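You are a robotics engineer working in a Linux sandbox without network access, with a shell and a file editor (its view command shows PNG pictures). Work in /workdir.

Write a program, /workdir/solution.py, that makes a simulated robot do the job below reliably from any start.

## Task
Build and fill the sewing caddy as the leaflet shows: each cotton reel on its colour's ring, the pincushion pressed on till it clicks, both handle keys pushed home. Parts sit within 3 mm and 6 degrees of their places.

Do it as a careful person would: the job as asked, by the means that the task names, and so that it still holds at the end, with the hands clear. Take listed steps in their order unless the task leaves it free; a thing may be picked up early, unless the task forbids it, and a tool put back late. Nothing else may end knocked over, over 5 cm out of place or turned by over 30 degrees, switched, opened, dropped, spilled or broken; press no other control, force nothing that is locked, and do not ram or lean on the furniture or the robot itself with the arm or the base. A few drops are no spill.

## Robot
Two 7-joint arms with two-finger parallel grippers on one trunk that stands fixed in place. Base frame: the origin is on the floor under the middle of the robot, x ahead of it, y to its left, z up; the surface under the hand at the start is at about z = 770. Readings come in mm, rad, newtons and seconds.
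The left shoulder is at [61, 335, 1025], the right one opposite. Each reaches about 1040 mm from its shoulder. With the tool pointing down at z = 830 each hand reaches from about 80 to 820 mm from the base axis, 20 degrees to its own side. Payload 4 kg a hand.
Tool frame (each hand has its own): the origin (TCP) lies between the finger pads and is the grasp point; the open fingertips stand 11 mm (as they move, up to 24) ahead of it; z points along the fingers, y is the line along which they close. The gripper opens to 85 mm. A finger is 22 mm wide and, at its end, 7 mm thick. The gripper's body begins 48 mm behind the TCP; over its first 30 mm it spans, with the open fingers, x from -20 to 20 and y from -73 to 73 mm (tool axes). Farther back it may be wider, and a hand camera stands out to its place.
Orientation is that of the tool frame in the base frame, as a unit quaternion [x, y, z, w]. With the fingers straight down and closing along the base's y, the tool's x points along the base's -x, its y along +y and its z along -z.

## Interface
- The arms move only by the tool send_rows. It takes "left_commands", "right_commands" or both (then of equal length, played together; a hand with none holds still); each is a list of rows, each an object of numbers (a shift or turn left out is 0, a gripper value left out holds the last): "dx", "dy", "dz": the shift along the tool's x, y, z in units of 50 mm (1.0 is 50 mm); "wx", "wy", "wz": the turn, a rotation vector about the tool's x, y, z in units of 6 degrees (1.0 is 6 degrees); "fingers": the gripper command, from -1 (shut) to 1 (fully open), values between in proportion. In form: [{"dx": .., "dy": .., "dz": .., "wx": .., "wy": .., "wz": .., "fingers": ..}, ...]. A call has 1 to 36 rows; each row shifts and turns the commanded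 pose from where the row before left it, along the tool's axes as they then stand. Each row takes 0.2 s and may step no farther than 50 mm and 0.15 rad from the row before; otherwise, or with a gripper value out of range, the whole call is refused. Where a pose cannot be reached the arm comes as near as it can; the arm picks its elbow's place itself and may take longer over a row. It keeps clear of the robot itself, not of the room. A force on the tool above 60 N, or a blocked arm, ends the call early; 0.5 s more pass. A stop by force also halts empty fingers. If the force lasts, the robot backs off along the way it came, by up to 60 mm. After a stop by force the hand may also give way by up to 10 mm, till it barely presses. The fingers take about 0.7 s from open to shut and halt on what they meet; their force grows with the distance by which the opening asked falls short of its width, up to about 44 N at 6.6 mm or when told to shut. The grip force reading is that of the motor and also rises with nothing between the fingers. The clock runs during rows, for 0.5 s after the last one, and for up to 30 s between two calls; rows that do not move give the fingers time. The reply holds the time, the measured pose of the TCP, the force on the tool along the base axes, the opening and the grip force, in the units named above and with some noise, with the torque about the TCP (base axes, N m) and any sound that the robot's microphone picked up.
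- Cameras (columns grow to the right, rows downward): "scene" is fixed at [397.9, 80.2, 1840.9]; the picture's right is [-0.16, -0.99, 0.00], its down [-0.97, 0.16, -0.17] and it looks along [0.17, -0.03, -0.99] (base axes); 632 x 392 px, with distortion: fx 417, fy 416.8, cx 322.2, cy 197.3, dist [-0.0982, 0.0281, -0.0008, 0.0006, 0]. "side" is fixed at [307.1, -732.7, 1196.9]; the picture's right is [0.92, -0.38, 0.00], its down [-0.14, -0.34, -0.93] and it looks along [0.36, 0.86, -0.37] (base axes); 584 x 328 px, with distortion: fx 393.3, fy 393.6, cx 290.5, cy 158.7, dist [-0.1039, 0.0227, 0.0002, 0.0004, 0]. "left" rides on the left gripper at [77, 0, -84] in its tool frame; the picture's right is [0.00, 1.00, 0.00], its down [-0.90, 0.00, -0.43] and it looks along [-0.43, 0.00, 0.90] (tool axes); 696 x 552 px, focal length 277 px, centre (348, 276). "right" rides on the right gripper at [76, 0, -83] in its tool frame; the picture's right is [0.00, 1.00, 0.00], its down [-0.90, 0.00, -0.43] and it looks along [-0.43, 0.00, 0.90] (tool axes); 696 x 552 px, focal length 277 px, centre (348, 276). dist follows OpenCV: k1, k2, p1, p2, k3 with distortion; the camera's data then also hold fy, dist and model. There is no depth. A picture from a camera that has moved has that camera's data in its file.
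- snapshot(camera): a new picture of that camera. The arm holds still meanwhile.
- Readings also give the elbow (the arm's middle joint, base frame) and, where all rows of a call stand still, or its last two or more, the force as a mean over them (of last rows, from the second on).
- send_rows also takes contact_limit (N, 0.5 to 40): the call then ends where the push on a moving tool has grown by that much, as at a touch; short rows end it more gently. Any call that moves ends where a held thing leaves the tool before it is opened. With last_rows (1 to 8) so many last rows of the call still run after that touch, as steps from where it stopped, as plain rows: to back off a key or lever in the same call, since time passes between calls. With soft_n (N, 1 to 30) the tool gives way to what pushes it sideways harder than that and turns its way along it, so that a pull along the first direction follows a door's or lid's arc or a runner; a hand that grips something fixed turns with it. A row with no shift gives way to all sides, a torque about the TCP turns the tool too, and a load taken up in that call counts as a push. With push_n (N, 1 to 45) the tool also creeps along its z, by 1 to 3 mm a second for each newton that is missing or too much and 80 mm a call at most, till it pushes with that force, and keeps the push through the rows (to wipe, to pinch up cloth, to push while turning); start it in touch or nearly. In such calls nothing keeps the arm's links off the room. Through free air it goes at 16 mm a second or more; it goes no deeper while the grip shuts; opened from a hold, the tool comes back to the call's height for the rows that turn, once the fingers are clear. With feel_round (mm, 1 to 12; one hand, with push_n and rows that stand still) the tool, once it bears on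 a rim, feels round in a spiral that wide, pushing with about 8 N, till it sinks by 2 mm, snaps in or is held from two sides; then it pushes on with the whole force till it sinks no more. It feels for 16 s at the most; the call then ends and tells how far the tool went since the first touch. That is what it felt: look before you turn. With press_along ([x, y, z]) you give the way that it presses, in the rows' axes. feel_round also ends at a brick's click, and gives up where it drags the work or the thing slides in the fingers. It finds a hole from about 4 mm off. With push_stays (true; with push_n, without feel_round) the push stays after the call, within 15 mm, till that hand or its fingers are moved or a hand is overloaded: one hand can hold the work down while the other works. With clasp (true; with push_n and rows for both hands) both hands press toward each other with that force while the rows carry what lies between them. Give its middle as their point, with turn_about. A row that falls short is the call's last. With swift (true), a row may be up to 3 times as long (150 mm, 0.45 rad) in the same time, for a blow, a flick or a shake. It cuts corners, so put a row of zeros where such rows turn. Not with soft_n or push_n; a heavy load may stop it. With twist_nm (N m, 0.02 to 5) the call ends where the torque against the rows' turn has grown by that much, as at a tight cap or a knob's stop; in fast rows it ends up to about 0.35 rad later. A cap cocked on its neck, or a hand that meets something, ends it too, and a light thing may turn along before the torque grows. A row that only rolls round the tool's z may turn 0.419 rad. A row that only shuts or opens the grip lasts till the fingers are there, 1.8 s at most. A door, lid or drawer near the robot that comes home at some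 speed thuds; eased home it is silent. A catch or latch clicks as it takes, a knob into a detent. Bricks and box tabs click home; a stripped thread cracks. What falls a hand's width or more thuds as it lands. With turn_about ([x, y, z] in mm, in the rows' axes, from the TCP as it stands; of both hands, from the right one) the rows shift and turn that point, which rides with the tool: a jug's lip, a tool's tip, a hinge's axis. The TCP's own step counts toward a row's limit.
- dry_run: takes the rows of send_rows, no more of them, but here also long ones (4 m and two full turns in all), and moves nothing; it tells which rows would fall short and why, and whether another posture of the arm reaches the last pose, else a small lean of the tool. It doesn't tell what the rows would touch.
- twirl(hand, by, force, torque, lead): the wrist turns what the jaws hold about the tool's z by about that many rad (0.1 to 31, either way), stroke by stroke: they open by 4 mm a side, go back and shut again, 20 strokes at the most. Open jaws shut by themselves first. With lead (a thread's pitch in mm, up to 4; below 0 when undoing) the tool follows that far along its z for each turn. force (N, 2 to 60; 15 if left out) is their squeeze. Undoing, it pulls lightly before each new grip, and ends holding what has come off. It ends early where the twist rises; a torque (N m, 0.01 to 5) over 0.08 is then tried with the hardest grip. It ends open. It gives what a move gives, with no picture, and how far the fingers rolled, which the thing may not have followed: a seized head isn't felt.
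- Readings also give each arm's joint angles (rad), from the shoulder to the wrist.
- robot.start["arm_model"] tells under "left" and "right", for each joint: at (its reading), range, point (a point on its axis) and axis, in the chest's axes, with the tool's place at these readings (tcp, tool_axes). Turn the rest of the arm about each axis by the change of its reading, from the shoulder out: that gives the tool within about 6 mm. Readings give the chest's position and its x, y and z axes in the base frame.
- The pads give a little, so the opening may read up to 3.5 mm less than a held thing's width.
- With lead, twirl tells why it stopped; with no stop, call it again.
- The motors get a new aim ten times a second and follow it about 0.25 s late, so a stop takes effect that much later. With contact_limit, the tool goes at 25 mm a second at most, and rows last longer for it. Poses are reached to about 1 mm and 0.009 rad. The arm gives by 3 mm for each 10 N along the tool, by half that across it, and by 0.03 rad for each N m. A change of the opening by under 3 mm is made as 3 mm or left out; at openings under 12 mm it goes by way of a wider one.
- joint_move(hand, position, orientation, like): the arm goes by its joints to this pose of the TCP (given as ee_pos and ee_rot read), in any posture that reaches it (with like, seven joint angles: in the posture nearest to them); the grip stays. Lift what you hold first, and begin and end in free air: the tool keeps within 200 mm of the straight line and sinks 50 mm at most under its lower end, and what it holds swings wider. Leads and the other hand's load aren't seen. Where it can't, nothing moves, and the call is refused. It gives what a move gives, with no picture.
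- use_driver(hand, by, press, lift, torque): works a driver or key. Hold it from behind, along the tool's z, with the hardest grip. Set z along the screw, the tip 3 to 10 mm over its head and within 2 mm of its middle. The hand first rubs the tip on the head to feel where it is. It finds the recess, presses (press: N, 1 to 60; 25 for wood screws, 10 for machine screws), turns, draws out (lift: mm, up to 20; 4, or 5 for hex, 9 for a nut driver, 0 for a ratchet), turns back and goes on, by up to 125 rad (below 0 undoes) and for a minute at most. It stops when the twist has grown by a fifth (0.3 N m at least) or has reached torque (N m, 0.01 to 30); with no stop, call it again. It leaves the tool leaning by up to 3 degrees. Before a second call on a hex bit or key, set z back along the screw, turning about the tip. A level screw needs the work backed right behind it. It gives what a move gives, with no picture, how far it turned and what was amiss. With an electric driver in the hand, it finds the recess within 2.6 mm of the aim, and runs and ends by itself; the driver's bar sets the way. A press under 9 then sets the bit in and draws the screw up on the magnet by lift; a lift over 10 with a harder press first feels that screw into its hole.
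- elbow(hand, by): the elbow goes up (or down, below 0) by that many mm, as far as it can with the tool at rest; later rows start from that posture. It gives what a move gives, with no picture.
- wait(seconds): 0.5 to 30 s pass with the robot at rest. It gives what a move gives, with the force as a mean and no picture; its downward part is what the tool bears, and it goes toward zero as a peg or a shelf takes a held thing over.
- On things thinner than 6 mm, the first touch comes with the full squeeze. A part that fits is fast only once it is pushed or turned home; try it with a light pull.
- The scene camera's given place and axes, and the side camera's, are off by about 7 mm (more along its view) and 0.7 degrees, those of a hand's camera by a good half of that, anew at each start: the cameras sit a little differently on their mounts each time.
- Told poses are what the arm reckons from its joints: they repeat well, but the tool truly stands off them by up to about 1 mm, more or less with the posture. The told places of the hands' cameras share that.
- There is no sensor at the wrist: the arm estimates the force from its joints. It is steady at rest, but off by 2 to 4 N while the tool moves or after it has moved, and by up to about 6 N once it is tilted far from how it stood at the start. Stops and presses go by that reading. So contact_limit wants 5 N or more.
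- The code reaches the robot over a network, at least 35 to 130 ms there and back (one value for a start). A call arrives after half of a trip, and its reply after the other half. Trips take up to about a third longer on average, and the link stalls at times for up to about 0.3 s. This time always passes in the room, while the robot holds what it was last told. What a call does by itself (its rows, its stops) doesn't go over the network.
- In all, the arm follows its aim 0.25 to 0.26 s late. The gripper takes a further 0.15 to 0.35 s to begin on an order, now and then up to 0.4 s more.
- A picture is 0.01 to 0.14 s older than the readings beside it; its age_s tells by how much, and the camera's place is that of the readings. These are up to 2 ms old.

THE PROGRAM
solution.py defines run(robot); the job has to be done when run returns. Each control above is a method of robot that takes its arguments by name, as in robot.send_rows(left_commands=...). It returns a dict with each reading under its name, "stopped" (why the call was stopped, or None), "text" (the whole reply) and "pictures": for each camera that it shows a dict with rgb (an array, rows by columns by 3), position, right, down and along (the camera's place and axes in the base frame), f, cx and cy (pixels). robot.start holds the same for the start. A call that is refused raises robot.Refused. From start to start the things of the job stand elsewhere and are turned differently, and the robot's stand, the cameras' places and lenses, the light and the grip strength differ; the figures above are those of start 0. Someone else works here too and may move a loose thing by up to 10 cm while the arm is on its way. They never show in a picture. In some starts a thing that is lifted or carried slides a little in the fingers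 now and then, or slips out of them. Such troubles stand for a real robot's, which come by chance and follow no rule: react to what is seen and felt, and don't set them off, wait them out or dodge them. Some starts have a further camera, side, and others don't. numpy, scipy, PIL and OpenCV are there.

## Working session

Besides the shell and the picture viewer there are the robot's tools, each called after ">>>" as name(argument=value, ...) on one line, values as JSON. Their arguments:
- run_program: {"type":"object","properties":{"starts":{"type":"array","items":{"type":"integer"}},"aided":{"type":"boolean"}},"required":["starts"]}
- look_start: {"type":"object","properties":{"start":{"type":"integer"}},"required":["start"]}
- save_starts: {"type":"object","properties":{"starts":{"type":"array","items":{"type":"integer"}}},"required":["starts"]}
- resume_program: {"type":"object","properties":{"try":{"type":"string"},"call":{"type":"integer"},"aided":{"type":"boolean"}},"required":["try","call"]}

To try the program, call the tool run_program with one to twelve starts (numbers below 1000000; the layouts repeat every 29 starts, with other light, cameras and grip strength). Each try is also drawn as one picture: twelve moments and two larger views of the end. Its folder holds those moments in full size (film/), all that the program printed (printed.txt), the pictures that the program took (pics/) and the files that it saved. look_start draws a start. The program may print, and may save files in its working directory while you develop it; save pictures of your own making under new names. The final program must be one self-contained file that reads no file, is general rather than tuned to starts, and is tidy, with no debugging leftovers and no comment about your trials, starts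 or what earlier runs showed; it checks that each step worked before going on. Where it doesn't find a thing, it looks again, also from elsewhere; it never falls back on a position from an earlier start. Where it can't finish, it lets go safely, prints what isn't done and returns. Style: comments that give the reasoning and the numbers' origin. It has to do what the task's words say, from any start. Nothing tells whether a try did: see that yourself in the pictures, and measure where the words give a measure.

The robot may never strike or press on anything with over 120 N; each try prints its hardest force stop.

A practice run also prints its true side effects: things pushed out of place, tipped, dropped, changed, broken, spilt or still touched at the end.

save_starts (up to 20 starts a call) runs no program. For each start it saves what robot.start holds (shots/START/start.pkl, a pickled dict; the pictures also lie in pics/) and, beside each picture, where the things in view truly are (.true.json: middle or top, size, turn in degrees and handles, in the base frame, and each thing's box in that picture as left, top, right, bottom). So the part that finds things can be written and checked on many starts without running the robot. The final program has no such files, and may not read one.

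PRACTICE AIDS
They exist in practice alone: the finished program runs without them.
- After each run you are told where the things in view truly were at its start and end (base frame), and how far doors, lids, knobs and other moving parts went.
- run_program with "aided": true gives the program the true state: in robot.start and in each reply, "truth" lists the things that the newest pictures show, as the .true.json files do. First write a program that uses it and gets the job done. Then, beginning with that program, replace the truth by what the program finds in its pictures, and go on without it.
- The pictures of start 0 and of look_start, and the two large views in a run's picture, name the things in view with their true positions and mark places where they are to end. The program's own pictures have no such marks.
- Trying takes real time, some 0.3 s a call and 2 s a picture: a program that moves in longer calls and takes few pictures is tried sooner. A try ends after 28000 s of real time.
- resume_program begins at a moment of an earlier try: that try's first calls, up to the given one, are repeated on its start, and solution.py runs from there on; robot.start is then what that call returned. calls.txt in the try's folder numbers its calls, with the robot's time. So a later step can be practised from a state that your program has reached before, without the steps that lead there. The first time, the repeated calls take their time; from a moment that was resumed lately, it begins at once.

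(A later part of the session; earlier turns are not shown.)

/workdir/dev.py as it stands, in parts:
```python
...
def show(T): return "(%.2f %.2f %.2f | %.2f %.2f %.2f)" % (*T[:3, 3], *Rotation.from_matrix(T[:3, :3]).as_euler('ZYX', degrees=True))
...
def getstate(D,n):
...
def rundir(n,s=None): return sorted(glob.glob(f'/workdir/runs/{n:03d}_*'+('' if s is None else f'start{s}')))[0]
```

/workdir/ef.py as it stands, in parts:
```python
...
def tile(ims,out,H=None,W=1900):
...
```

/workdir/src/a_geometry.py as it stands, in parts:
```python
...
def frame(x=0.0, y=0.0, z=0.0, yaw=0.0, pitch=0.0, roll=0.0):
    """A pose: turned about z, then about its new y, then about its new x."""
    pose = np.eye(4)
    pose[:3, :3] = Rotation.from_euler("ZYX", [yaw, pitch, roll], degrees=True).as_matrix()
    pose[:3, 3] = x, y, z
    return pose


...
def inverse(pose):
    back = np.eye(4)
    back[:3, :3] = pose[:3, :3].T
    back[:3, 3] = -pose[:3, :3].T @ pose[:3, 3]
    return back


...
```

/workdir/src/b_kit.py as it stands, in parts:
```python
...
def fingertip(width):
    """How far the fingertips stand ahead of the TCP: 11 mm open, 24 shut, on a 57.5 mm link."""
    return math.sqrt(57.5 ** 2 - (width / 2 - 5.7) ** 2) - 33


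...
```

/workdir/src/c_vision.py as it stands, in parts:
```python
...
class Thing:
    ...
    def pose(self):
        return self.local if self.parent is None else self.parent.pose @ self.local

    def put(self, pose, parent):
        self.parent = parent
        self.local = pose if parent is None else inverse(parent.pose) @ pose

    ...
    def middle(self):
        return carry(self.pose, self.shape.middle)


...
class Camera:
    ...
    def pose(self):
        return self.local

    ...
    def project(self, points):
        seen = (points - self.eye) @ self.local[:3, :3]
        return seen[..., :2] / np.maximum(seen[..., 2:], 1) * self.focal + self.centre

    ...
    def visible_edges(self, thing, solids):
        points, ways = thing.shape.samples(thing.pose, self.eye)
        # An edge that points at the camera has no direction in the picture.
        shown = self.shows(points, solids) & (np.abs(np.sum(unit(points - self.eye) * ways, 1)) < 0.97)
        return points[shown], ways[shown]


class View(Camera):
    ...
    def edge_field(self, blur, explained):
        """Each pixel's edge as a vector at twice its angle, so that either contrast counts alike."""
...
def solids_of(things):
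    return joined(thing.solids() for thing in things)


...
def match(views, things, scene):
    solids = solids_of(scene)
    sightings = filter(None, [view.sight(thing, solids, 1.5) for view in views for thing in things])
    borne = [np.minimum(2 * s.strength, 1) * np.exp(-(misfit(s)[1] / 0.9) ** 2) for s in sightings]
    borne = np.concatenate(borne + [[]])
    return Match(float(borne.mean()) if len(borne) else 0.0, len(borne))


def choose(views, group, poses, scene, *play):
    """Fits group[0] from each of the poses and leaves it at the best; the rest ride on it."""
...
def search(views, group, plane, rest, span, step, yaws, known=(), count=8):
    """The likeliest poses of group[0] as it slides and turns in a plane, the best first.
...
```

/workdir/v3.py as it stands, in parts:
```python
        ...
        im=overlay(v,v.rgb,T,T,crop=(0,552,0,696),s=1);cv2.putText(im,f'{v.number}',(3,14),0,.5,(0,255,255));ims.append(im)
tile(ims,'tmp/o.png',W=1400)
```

```bash
cd /workdir && grep -v '^   \.' runs/014_start44/log.txt | sed 's/  */ /g' | cut -c1-260; grep -c 'out of reach' runs/014_start44/log.txt
```

```text
turn left [ 420. 186.8 1111.6] q [ 0.15 0.19 -0.29 1.44 0.05 1.52 0.11] elbow [ 138. 324. 1438.] model [ 129. 303. 1439.] room 43.0 None None None
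elbow left [ 420. 186.6 1111.6] q [ 0.15 0.19 -0.29 1.44 0.05 1.52 0.11] elbow [ 138. 324. 1438.] model [ 128. 303. 1439.] room 44.0 5.2 ['left hand out of reach, approached as far as the arm can: row 1'] []
turn right [ 506.2 -198.7 1032.1] q [ 0.13 0.4 -0.23 1.42 0.09 1.34 0.25] elbow [ 221. -314. 1413.] model [ 212. -285. 1415.] room 62.0 None None None
elbow right [ 506.1 -198.5 1031.9] q [ 0.13 0.4 -0.23 1.42 0.09 1.33 0.26] elbow [ 221. -314. 1413.] model [ 212. -285. 1415.] room 62.0 10.5 ['right hand out of reach, approached as far as the arm can: row 1'] []
park right [ 428.4 -389.3 1040.2] q [-0.22 0. -0.01 1.92 -0.06 0.98 0.23] elbow [ 59. -335. 1446.] model [ 60. -330. 1446.] room 97.0 None None None
go left [ 429.9 390.8 1040.2] q [-0.21 0. 0. 1.91 -0.06 0.97 0.24] elbow [ 60. 335. 1446.] model [ 61. 330. 1446.] room 98.0 None None None
elbow left [ 429.6 389.7 1040.1] q [-0.21 0. -0. 1.92 -0.06 0.97 0.24] elbow [ 59. 335. 1446.] model [ 60. 330. 1446.] room 98.0 15.2 [] []
go left [480.3 200.9 980. ] q [-0.05 0.2 0.12 2.47 -1.9 0.74 2.58] elbow [ 144. 340. 1437.] model [ 144. 342. 1437.] room -17.0 None None None
elbow left [480. 200.8 979.8] q [-0.05 0.2 0.12 2.47 -1.9 0.74 2.58] elbow [ 145. 340. 1437.] model [ 145. 343. 1437.] room -17.0 19.6 [] []
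go left [471. 175.2 980.3] q [-0.14 0.19 -0.15 2.53 -2.22 0.65 2.75] elbow [ 136. 346. 1438.] model [ 136. 330. 1439.] room -37.0 None None None
elbow left [470.6 175.3 979.9] q [-0.14 0.19 -0.14 2.53 -2.21 0.65 2.75] elbow [ 136. 346. 1438.] model [ 136. 330. 1439.] room -37.0 21.6 [] []
go left [639.3 421.1 999. ] q [ 0.12 0.6 0.55 1.25 -0.39 1.21 0.43] elbow [ 300. 306. 1369.] model [ 284. 370. 1379.] room 79.0 None None None
elbow left [639.1 420.6 999.2] q [ 0.13 0.6 0.55 1.26 -0.39 1.2 0.43] elbow [ 299. 306. 1370.] model [ 283. 369. 1379.] room 80.0 26.2 [] []
go left [501.8 -99.2 999.9] q [ 0.85 0.66 0.22 1.09 -0.22 1.25 0.42] elbow [ 234. 140. 1357.] model [ 249. 157. 1359.] room 71.0 None None None
elbow left [501.6 -99.3 999.8] q [ 0.85 0.66 0.22 1.09 -0.22 1.25 0.42] elbow [ 234. 140. 1357.] model [ 249. 157. 1359.] room 71.0 30.8 [] []
go left [448.5 59.1 989.7] q [ 1.75 0.61 1.01 1.82 0.36 0.84 -1.62] elbow [ 23. 86. 1365.] model [ 145. 166. 1403.] room 39.0 None None None
elbow left [449.2 59.3 990.2] q [ 1.48 0.49 0.56 1.81 0.68 0.97 -1.91] elbow [ 85. 132. 1395.] model [ 145. 167. 1403.] room 39.0 37.5 [] []
go left [ 429.4 389.1 1040.9] q [ 1.52 -0.41 1.33 1.94 0.5 1.08 -0.35] elbow [ 62. 491. 1414.] model [ 60. 330. 1446.] room 97.0 None None None
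elbow left [ 429.5 389.1 1040.8] q [ 0.83 -0.04 1.02 1.94 -0.02 0.97 0.2 ] elbow [ 58. 345. 1445.] model [ 60. 330. 1446.] room 97.0 43.4 [] []
go left [599.3 150.4 988.6] q [ 0.14 0.72 0.44 1.41 -1.13 1.5 2.17] elbow [ 339. 296. 1338.] model [ 330. 359. 1347.] room 45.0 None None None
elbow left [599.1 151.1 988.9] q [-0.07 0.7 0.07 1.4 -0.94 1.34 2.08] elbow [ 330. 354. 1347.] model [ 330. 359. 1347.] room 45.0 49.5 [] []
go left [638.7 419.9 999.9] q [ 0.21 0.63 0.72 1.26 -0.48 1.24 0.49] elbow [ 307. 284. 1362.] model [ 284. 368. 1379.] room 79.0 None None None
elbow left [ 639. 420.2 1000.1] q [-0.08 0.57 0.16 1.24 -0.13 1.17 0.25] elbow [ 287. 354. 1379.] model [ 284. 368. 1379.] room 79.0 55.5 [] []
go left [ 430.7 389.2 1040.2] q [-0.06 0. 0.15 1.92 -0.06 0.97 0.23] elbow [ 61. 335. 1446.] model [ 61. 330. 1446.] room 98.0 None None None
go left [479.5 200. 979.9] q [ 0.1 0.2 0.28 2.48 -1.9 0.77 2.56] elbow [ 145. 327. 1437.] model [ 142. 342. 1437.] room -17.0 None None None
go left [470.1 175.4 980.5] q [-0.26 0.2 -0.29 2.53 -2.24 0.63 2.79] elbow [ 136. 356. 1438.] model [ 136. 331. 1439.] room -38.0 None None None
go left [638.6 420.6 998.8] q [ 0.07 0.59 0.45 1.25 -0.32 1.2 0.38] elbow [ 297. 319. 1372.] model [ 285. 370. 1378.] room 79.0 None None None
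go left [ 399.8 399. 1078.7] q [ 0.22 -0.12 0.43 1.89 -0.01 1.1 0.21] elbow [ 15. 346. 1443.] model [ 21. 320. 1444.] room 85.0 None None None
go left [500.2 100.3 979.6] q [ 0.42 0.36 0.5 2.23 -1.65 0.96 2.39] elbow [ 202. 273. 1417.] model [ 202. 325. 1421.] room 10.0 None None None
go left [ 429.1 389.9 1040.1] q [ 0.34 -0.02 0.54 1.94 -0.05 0.96 0.22] elbow [ 57. 338. 1446.] model [ 58. 330. 1446.] room 99.0 None None None
go left [ 498.6 -101. 1000.2] q [ 0.76 0.65 0.03 1.09 -0.08 1.24 0.33] elbow [ 248. 157. 1359.] model [ 247. 156. 1359.] room 71.0 None None None
down left [ 499.1 -100.5 1000.6] q [ 1.3 1.09 1.7 1.13 -1.32 1.78 0.93] elbow [ 173. -28. 1215.] model [ 246. 157. 1360.] room 72.0 83.4 [] []
jm left [ 498.7 -100.5 1000.6] q [ 0.97 0.66 0.46 1.12 -0.38 1.27 0.51] elbow [ 212. 117. 1354.] model [ 246. 158. 1361.] room 73.0 87.3 [] []
END real 47.13 cpu 0.82
4
```

```bash
cd /workdir && cat > t7.py <<'E'
from dev import *
D=rundir(13,44);V,T,p=getstate(D,57)
tl=V[0].tool;pads=tl@frame(z=fingertip(V[0].width)-8,roll=90);others=[t for t in T if t is not p]
nom=p.pose.copy()
for views in (V,V[1:]):
    S=search(views,[p],pads,inverse(pads)@nom,(20,20),1.5,range(-36,37,3),others,6)
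    for s in S:
        p.put(nom,None);m=choose(V,[p],[s],T,(1.5,1.5,.3),(.25,.25,1.5),inverse(nom)@pads)
        print(show(inverse(pads)@s@inverse(nom)@pads),show(inverse(pads)@p.pose@inverse(nom)@pads),m,[match([v],[p],T) for v in V])
    p.put(nom,None);print()
v=V[1];e=v.edge_field(1.0,[v.visible_edges(t,solids_of(others)) for t in others])
u=v.project(p.middle()).astype(int);c=np.s_[max(u[1]-70,0):u[1]+70,max(u[0]-70,0):u[0]+70]
tile([cv2.resize(x,None,fx=4,fy=4) for x in (v.rgb[c][:,:,::-1].copy(),np.repeat((np.linalg.norm(e,axis=2)[c]*300).clip(0,255).astype(np.uint8)[:,:,None],3,2))],'tmp/o.png',W=1200)
E
python t7.py
```

```text
(16.50 19.50 0.00 | 18.00 0.00 -0.00) (16.99 19.77 -0.01 | 18.05 -0.00 -0.00) 0.11/44 [0.00/0, 0.11/44]
(19.50 13.50 0.00 | 18.00 0.00 -0.00) (20.12 13.84 -0.01 | 17.72 -0.00 -0.00) 0.15/44 [0.00/0, 0.15/44]
(-7.50 18.00 0.00 | 18.00 0.00 -0.00) (-8.42 17.50 0.02 | 16.56 -0.00 -0.02) 0.87/35 [0.00/0, 0.87/35]
(4.50 6.00 0.00 | 27.00 0.00 -0.00) (3.73 5.42 0.00 | 26.22 -0.00 -0.01) 0.30/30 [0.00/0, 0.30/30]
(7.50 1.50 0.00 | 27.00 0.00 -0.00) (6.99 1.11 0.00 | 26.34 -0.00 -0.01) 0.31/27 [0.00/0, 0.31/27]
(0.00 12.00 -0.00 | 27.00 0.00 -0.00) (-0.87 11.34 0.01 | 26.71 -0.00 -0.00) 0.35/32 [0.00/0, 0.35/32]

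(-10.50 18.00 0.00 | 12.00 -0.00 -0.00) (-9.19 18.59 -0.03 | 16.22 0.01 0.04) 0.84/35 [0.00/0, 0.84/35]
(-4.50 9.00 0.00 | 15.00 0.00 -0.00) (-4.32 9.09 -0.00 | 16.31 0.00 0.01) 0.88/30 [0.00/0, 0.88/30]
(-7.50 13.50 0.00 | 15.00 0.00 -0.00) (-6.72 13.88 -0.01 | 16.34 0.00 0.01) 0.87/32 [0.00/0, 0.87/32]
(-3.00 4.50 0.00 | 15.00 0.00 -0.00) (-2.29 4.84 -0.01 | 16.13 0.00 0.01) 0.86/27 [0.00/0, 0.86/27]
(-4.50 18.00 0.00 | 21.00 0.00 -0.00) (-5.55 17.37 0.01 | 19.79 -0.00 -0.01) 0.48/35 [0.00/0, 0.48/35]
(0.00 -1.50 0.00 | 15.00 0.00 -0.00) (0.67 -1.18 -0.01 | 16.05 0.00 0.01) 0.86/23 [0.00/0, 0.86/23]
```

View /workdir/tmp/o.png

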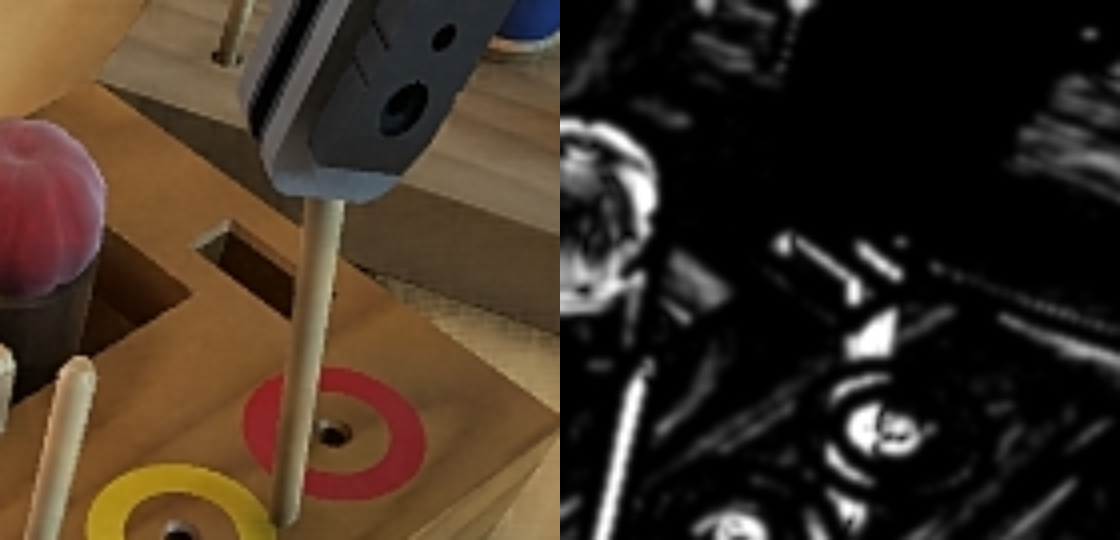

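```bash
cd /workdir; ls; wc -l src/*; cat build.sh
```

```text
L
R
ba.py
build.sh
dev.py
ef.py
explib.py
geo.py
kin.py
m1.py
m1x.py
m2.py
m3.py
m4.py
m5.py
m6.py
m7.py
mont.py
ortho.py
pics
prof.py
runs
shots
solution.py
src
start0
t1.py
t2.py
t3.py
t4.py
t5.py
t6.py
t7.py
tmp
v1.py
v2.py
v3.py
  193 src/a_geometry.py
  143 src/b_kit.py
  279 src/c_vision.py
  155 src/d_arm.py
  145 src/e_steps.py
  249 src/f_room.py
  293 src/g_look.py
  292 src/h_job.py
   61 src/z_dev.py
 1810 total
#!/bin/bash
cd /workdir
if [ "$1" = final ]; then cat src/[a-y]_*.py | grep -v '#dev$' > solution.py; else cat src/[a-z]_*.py > solution.py; fi
python -m pyflakes solution.py 2>/dev/null; python -c "import ast;ast.parse(open('solution.py').read())"; wc -l solution.py
```

```bash
cd /workdir; cat src/a_geometry.py src/b_kit.py
```

```text
"""Builds and fills the sewing caddy in the order of its leaflet.

Every part is known by its shape.  Its pose comes from fitting the shape's edges to the hand
cameras' pictures.  One hand carries a part, the other watches it from the side, so that the part
is lined up with its seat as it lies in the fingers at that moment.  Units: mm, degrees, newtons.
"""
import itertools
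import math
from dataclasses import dataclass, field

import cv2
import numpy as np
from scipy.optimize import linear_sum_assignment
from scipy.spatial.transform import Rotation

UP = np.array([0.0, 0.0, 1.0])


class Trouble(Exception):
    """A step did not work; the message says what was seen or felt."""


# ---------------------------------------------------------------- poses (4 x 4 matrices)

def frame(x=0.0, y=0.0, z=0.0, yaw=0.0, pitch=0.0, roll=0.0):
    """A pose: turned about z, then about its new y, then about its new x."""
    pose = np.eye(4)
    pose[:3, :3] = Rotation.from_euler("ZYX", [yaw, pitch, roll], degrees=True).as_matrix()
    pose[:3, 3] = x, y, z
    return pose


def twist(step):
    """The pose that shifts by step[:3] and turns by the rotation vector step[3:] (rad)."""
    pose = np.eye(4)
    pose[:3, :3] = Rotation.from_rotvec(step[3:]).as_matrix()
    pose[:3, 3] = step[:3]
    return pose


def inverse(pose):
    back = np.eye(4)
    back[:3, :3] = pose[:3, :3].T
    back[:3, 3] = -pose[:3, :3].T @ pose[:3, 3]
    return back


def carry(pose, points):
    return np.asarray(points, float) @ pose[:3, :3].T + pose[:3, 3]


def shifted(pose, shift):
    moved = pose.copy()
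    moved[:3, 3] += shift
    return moved


def unit(vectors):
    return vectors / (np.linalg.norm(vectors, axis=-1, keepdims=True) + 1e-12)


def turn_between(a, b):
    """The rotation vector (rad, in a's axes) that takes pose a to pose b."""
    return Rotation.from_matrix(a[:3, :3].T @ b[:3, :3]).as_rotvec()


def angle_between(a, b):
    cosine = (np.sum(a[:3, :3] * b[:3, :3]) - 1) / 2
    return math.degrees(math.acos(min(1.0, max(-1.0, cosine))))


def distance(a, b):
    return float(np.linalg.norm(a[:3, 3] - b[:3, 3]))


def wrap(degrees):
    return (degrees + 180) % 360 - 180


def tool(heading, tilt, place=(0, 0, 0)):
    """A hand with its closing axis level and its camera on the side that heading names.

    With tilt 0 the fingers point straight down; a positive tilt swings them toward the heading.
    """
    return frame(*place, yaw=heading, pitch=-tilt, roll=180)


def heading_of(pose):
    return math.degrees(math.atan2(pose[0, 1], -pose[1, 1]))


def tilt_of(pose):
    return math.degrees(math.atan2(pose[2, 0], -pose[2, 2]))


def levelled(pose):
    return frame(*pose[:3, 3], yaw=math.degrees(math.atan2(pose[1, 0], pose[0, 0])))


# ---------------------------------------------------------------- solids

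class Solids:
    """Boxes and cylinders, for clearances and lines of sight."""

    def __init__(self, poses=(), halves=(), rounds=()):
        self.poses = np.array(poses, float).reshape(-1, 4, 4)
        self.halves = np.array(halves, float).reshape(-1, 3)
        self.rounds = np.array(rounds, bool)

    def __add__(self, other):
        return Solids(np.concatenate([self.poses, other.poses]),
                      np.concatenate([self.halves, other.halves]),
                      np.concatenate([self.rounds, other.rounds]))

    def at(self, pose):
        return Solids(pose @ self.poses, self.halves, self.rounds)

    def gap(self, points, most=40.0):
        """The least distance of the points from the solids (below 0 inside), up to most."""
        centres, axes = self.poses[:, :3, 3], self.poses[:, :3, :3]
        extents = np.einsum("nij,nj->ni", np.abs(axes), self.halves) + most
        near = np.all((centres + extents > points.min(0)) & (centres - extents < points.max(0)), 1)
        least = most
        for i in np.flatnonzero(near):
            out = np.abs((points - centres[i]) @ axes[i])
            if self.rounds[i]:
                out[:, 0], out[:, 1] = np.hypot(out[:, 0], out[:, 1]), 0
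            out -= self.halves[i]
            worst = np.maximum(np.maximum(out[:, 0], out[:, 1]), out[:, 2])
            if worst.min() < 0:
                least = min(least, worst.min())
            elif worst.min() < least:
                least = min(least, np.linalg.norm(np.maximum(out[worst < least], 0), axis=1).min())
        return float(least)

    def hide(self, eye, points, grow=-0.3):
        """Which points the solids hide from the eye; shrunk a little, none hides its own edges."""
        hidden = np.zeros(len(points), bool)
        rays = points - eye
        lengths = np.linalg.norm(rays, axis=1)
        rays = rays / lengths[:, None]
        for pose, half, is_round in zip(self.poses, self.halves + grow, self.rounds):
            offset = pose[:3, 3] - eye
            passing = np.flatnonzero(offset @ offset - (rays @ offset) ** 2 < half @ half)
            if not len(passing):
                continue
            start, ways = -offset @ pose[:3, :3], rays[passing] @ pose[:3, :3] + 1e-9
            first, last = (-half - start) / ways, (half - start) / ways
            enter, leave = np.minimum(first, last).max(1), np.maximum(first, last).min(1)
            if is_round:
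                a, b = np.sum(ways[:, :2] ** 2, 1), ways[:, :2] @ start[:2]
                root = np.sqrt(np.maximum(b * b - a * (start[:2] @ start[:2] - half[0] ** 2), 0))
                enter, leave = np.maximum(enter, (-b - root) / a), np.minimum(leave, (root - b) / a)
            hidden[passing] |= (enter < leave) & (enter > 0) & (enter < lengths[passing])
        return hidden

    def skin(self, spacing):
        """Points on the surfaces; large solids get fewer."""
        points = []
        for pose, half, is_round in zip(self.poses, self.halves, self.rounds):
            step = max(spacing, np.sort(half)[1] / 2)
            ticks = [np.linspace(-h, h, math.ceil(2 * h / step) + 1) for h in half]
            grid = np.stack(np.meshgrid(*ticks), -1).reshape(-1, 3)
            grid = grid[np.any(np.abs(grid) > half - 1e-6, 1)]
            if is_round:
                grid[:, :2] = unit(grid[:, :2]) * np.abs(grid[:, :2]).max(1, keepdims=True)
            points.append(carry(pose, grid))
        return np.vstack(points)


def box(x0, x1, y0, y1, z0, z1):
    centre = frame((x0 + x1) / 2, (y0 + y1) / 2, (z0 + z1) / 2)
    return Solids([centre], [np.abs([x1 - x0, y1 - y0, z1 - z0]) / 2], [False])


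def cylinder(radius, z0, z1, x=0.0, y=0.0):
    return Solids([frame(x, y, (z0 + z1) / 2)], [(radius, radius, (z1 - z0) / 2)], [True])


def strut(a, b, half_x, half_y, is_round=False):
    """A solid from point a to point b; its x axis stays as near to the frame's x as it can."""
    a, b = np.array(a, float), np.array(b, float)
    along = unit(b - a)
    across = unit(np.cross(along, [1, 0, 1e-6]))
    pose = np.eye(4)
    pose[:3] = np.column_stack([np.cross(across, along), across, along, (a + b) / 2])
    return Solids([pose], [(half_x, half_y, np.linalg.norm(b - a) / 2)], [is_round])


def joined(solids):
    return sum(solids, Solids())


# ---------------------------------------------------------------- shapes
# An edge is a list of samples: place (3 numbers) and direction (3 numbers).

def line(a, b):
    a, b = np.array(a, float), np.array(b, float)
    length = np.linalg.norm(b - a)
    # Samples keep off the corners, where the picture's edge bends.
    trim = min(2.0, 0.3 * length) / length
    along = np.linspace(trim, 1 - trim, max(2, round(1.6 * length ** 0.6)))[:, None]
    return np.hstack([a + along * (b - a), np.tile((b - a) / length, (len(along), 1))])


def outline(corners):
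    return np.vstack([line(a, b) for a, b in zip(corners, corners[1:] + corners[:1])])


def rectangle(x0, x1, y0, y1, z):
    return outline([(x0, y0, z), (x1, y0, z), (x1, y1, z), (x0, y1, z)])


def block(x0, x1, y0, y1, z0, z1):
    posts = [line((x, y, z0), (x, y, z1)) for x in (x0, x1) for y in (y0, y1)]
    return np.vstack(posts + [rectangle(x0, x1, y0, y1, z) for z in (z0, z1)])


def circle(radius, z, x=0.0, y=0.0):
    angles = np.linspace(0, 2 * np.pi, round(8 + 1.2 * radius), endpoint=False)
    cos, sin, zero = np.cos(angles), np.sin(angles), 0 * angles
    return np.column_stack([x + radius * cos, y + radius * sin, z + zero, -sin, cos, zero])


@dataclass(eq=False)
class Shape:
    """What a thing looks like and the room it takes, in its own frame."""
    solids: Solids
    edges: list
    flanks: list = field(default_factory=list)    # round sides: (radius, z, radius, z)
    domes: list = field(default_factory=list)     # ellipsoids: (radius, half height, z)

    def __post_init__(self):
        self.edges = np.vstack(self.edges)
        self.skin = self.solids.skin(4.0)
        self.middle = (self.skin.min(0) + self.skin.max(0)) / 2

    def samples(self, pose, eye):
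        """Edge samples in the room, with the outlines of round sides as the eye sees them."""
        edges = [self.edges]
        x, y, z = carry(inverse(pose), eye)
        for r0, z0, r1, z1 in self.flanks:
            # A cone's outline lies where the eye's tangents touch it at the eye's own height.
            share = (r0 + (r1 - r0) * (z - z0) / (z1 - z0)) / math.hypot(x, y)
            for side in (-1, 1) if abs(share) < 0.85 else ():
                angle = math.atan2(y, x) + side * math.acos(share)
                cos, sin = math.cos(angle), math.sin(angle)
                edges.append(line((r0 * cos, r0 * sin, z0), (r1 * cos, r1 * sin, z1)))
        for radius, half, middle in self.domes:
            # Scaled to a ball of radius 1, a dome's outline is a circle.
            scale = np.array([radius, radius, half])
            seen = np.array([x, y, z - middle]) / scale
            ring = circle(radius, 0) / [radius, radius, 1, 1, 1, 1]
            axes = strut((0, 0, 0), seen, 1, 1).poses[0, :3, :3].T
            points = (ring[:, :3] @ axes * math.sqrt(1 - 1 / (seen @ seen)) + seen / (seen @ seen)) * scale
            edges.append(np.hstack([points + middle * UP, unit(ring[:, 3:] @ axes * scale)]))
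        edges = np.vstack(edges)
        return carry(pose, edges[:, :3]), edges[:, 3:] @ pose[:3, :3].T


# The kit's dimensions, measured in close pictures of it.  A part's frame lies in the middle of
# its foot with z up; that of the base or of a rack in the middle of its top face.
RING_X, RING_Y = (96, 48, 0, -48, -96), 47.0
POST_Y, POCKET_FLOOR, MORTISE_X, SLOT_X = -36.4, -16.0, 122.2, 36.3
SHOULDER_Z = 120 - 26    # an upright's shoulders over the base: its length less the mortise's depth

BASE = Shape(
    box(-140, 140, -78, 78, -36, -16) + box(-140, 140, -4.1, 78, -17, 0)
    + box(-140, 140, -78, -68.7, -17, 0) + box(104, 140, -78, 0, -17, 0)
    + box(-140, -104, -78, 0, -17, 0)
    + joined(cylinder(4.2, -17, top, x, POST_Y) for x, top in ((71, 14), (0, -1), (-71, -8.5))),
    [block(-140, 140, -78, 78, -36, 0), rectangle(-104, 104, -68.7, -4.1, 0)]
    + [circle(radius, 0, x, RING_Y) for x in RING_X for radius in (20.5, 12.3)]
    + [rectangle(x - 7.2, x + 7.2, -17.3, 16.7, 0) for x in (-MORTISE_X, MORTISE_X)])

REEL_RACK = Shape(box(-110, 110, -130, 130, -24, 0), [block(-110, 110, -130, 130, -24, 0)])
WOOD_RACK = Shape(
    box(-100, 100, -130, 130, -26, 0) + box(44, 92, -86, -74, 0, 10) + box(44, 92, 74, 86, 0, 10),
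    [block(-100, 100, -130, 130, -26, 0)]
    + [rectangle(x - 7.2, x + 7.2, 68, 102, 0) for x in (-70, -10)])

DIVIDER = Shape(box(-2.5, 2.5, -36.5, 36.5, 0, 36), [block(-2.5, 2.5, -36.5, 36.5, 0, 36)])
RIBBON = Shape(cylinder(22.2, 0, 2) + cylinder(21.2, 1, 23) + cylinder(22.2, 22, 24),
               [circle(*ring) for ring in ((22.2, 0), (21.2, 2), (21.2, 22), (22.2, 24), (6.2, 0), (6.2, 24))],
               [(21.2, 2, 21.2, 22)])
THIMBLE = Shape(cylinder(9.6, 0, 8) + cylinder(8.4, 7, 16) + cylinder(6.8, 15, 23),
                [circle(10.2, 0), circle(6.8, 23)], [(10.2, 0, 7.8, 21)])
CUSHION = Shape(cylinder(21.4, 0, 28) + cylinder(17, 27, 40) + cylinder(10, 39, 45),
                [circle(21.4, 0)], [(21.4, 0, 21.4, 28)], [(20.7, 13.5, 33)])
PIN = Shape(cylinder(3, 0, 85), [circle(2.6, 0.5), circle(2.6, 84.5)], [(3, 2, 3, 83)])
REEL = Shape(cylinder(15, 0.5, 5) + cylinder(13.7, 0, 52) + cylinder(15, 47, 51.5),
             [circle(*ring) for ring in ((15, 0.8), (13.7, 5), (13.7, 47), (15, 51.2), (5.5, 0), (5.5, 52))],
             [(13.7, 5, 13.7, 47)])
UPRIGHT = Shape(
    box(-6, 6, -16, 16, 0, 120) + box(-6, 6, -10, 10, 119, 150),
    [rectangle(-6, 6, -16, 16, 0), rectangle(-4.5, 4.5, -8.5, 8.5, 150)]
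    + [line((x, y, 0), (x, y, 120)) for x in (-6, 6) for y in (-16, 16)]
    + [line((x, y, 120), (x, y, 148)) for x in (-6, 6) for y in (-10, 10)]
    + [rectangle(-6, 6, 10 * side, 16 * side, 120) for side in (-1, 1)]
    + [outline([(x, -4.3, 132), (x, 4.3, 132), (x, 4.3, 138.5), (x, -4.3, 138.5)]) for x in (-6, 6)])
BAR = Shape(box(-148, 148, -17, 17, 0, 12),
            [block(-148, 148, -17, 17, 0, 12)]
            + [rectangle(x - 6.3, x + 6.3, -10.3, 10.3, 12) for x in (-122, 122)])
# The key's frame lies under the middle of its head; the shank points along x.
KEY = Shape(box(-8, 8, -8, 8, 0, 15) + box(7, 28, -4, 4, 0, 6) + box(27, 32, -2.5, 2.5, 1.5, 4.5),
            [block(-8, 8, -8, 8, 0, 15), line((32, -2.5, 3), (32, 2.5, 3))]
            + [line((8, y, z), (28, y, z)) for y in (-4, 4) for z in (0, 6)])


def fingertip(width):
    """How far the fingertips stand ahead of the TCP: 11 mm open, 24 shut, on a 57.5 mm link."""
    return math.sqrt(57.5 ** 2 - (width / 2 - 5.7) ** 2) - 33


def hand_solids(width):
    """The gripper at this opening with its cameras and the wrist, in the tool frame."""
    pad, tip = width / 2, fingertip(width)
    swing = math.radians(40) - math.asin((pad - 5.7) / 57.5)
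    crank = 30.6 + 31.7 * math.cos(swing - 0.12), -83.5 + 31.7 * math.sin(swing - 0.12)
    parts = [box(-15, 15, -17, 17, -70, -48), box(-15, 15, -37, 37, -105, -58),
             cylinder(38, -150, -102), cylinder(42, -330, -149), box(-56, -33, -16, 16, -125, -82),
             box(62, 100, -14, 14, -118, -86), box(38, 70, -8, 8, -128, -104),
             box(38, 84, -47, 47, -168, -135)]
    for side in (-1, 1):
        knuckle = np.array([0, side * (pad + 25.5), tip - 51])
        elbow = np.array([0, side * crank[0], crank[1]])
        overhang = 4 * unit(knuckle - elbow)
        parts += [box(-11, 11, side * pad, side * (pad + 7), tip - 37.5, tip),
                  box(-7.5, 7.5, side * (pad + 6), side * (pad + 13), tip - 45, tip - 6),
                  strut((0, side * (pad + 10), tip - 33), knuckle, 7.5, 6),
                  strut(knuckle + overhang, elbow - overhang, 13.5, 6),
                  strut(elbow, (0, side * 30.6, -83.5), 8, 6),
                  strut((0, side * (pad + 7.5), tip - 40), (0, side * 13.2, -77.5), 19.5, 6)]
    return joined(parts)
```

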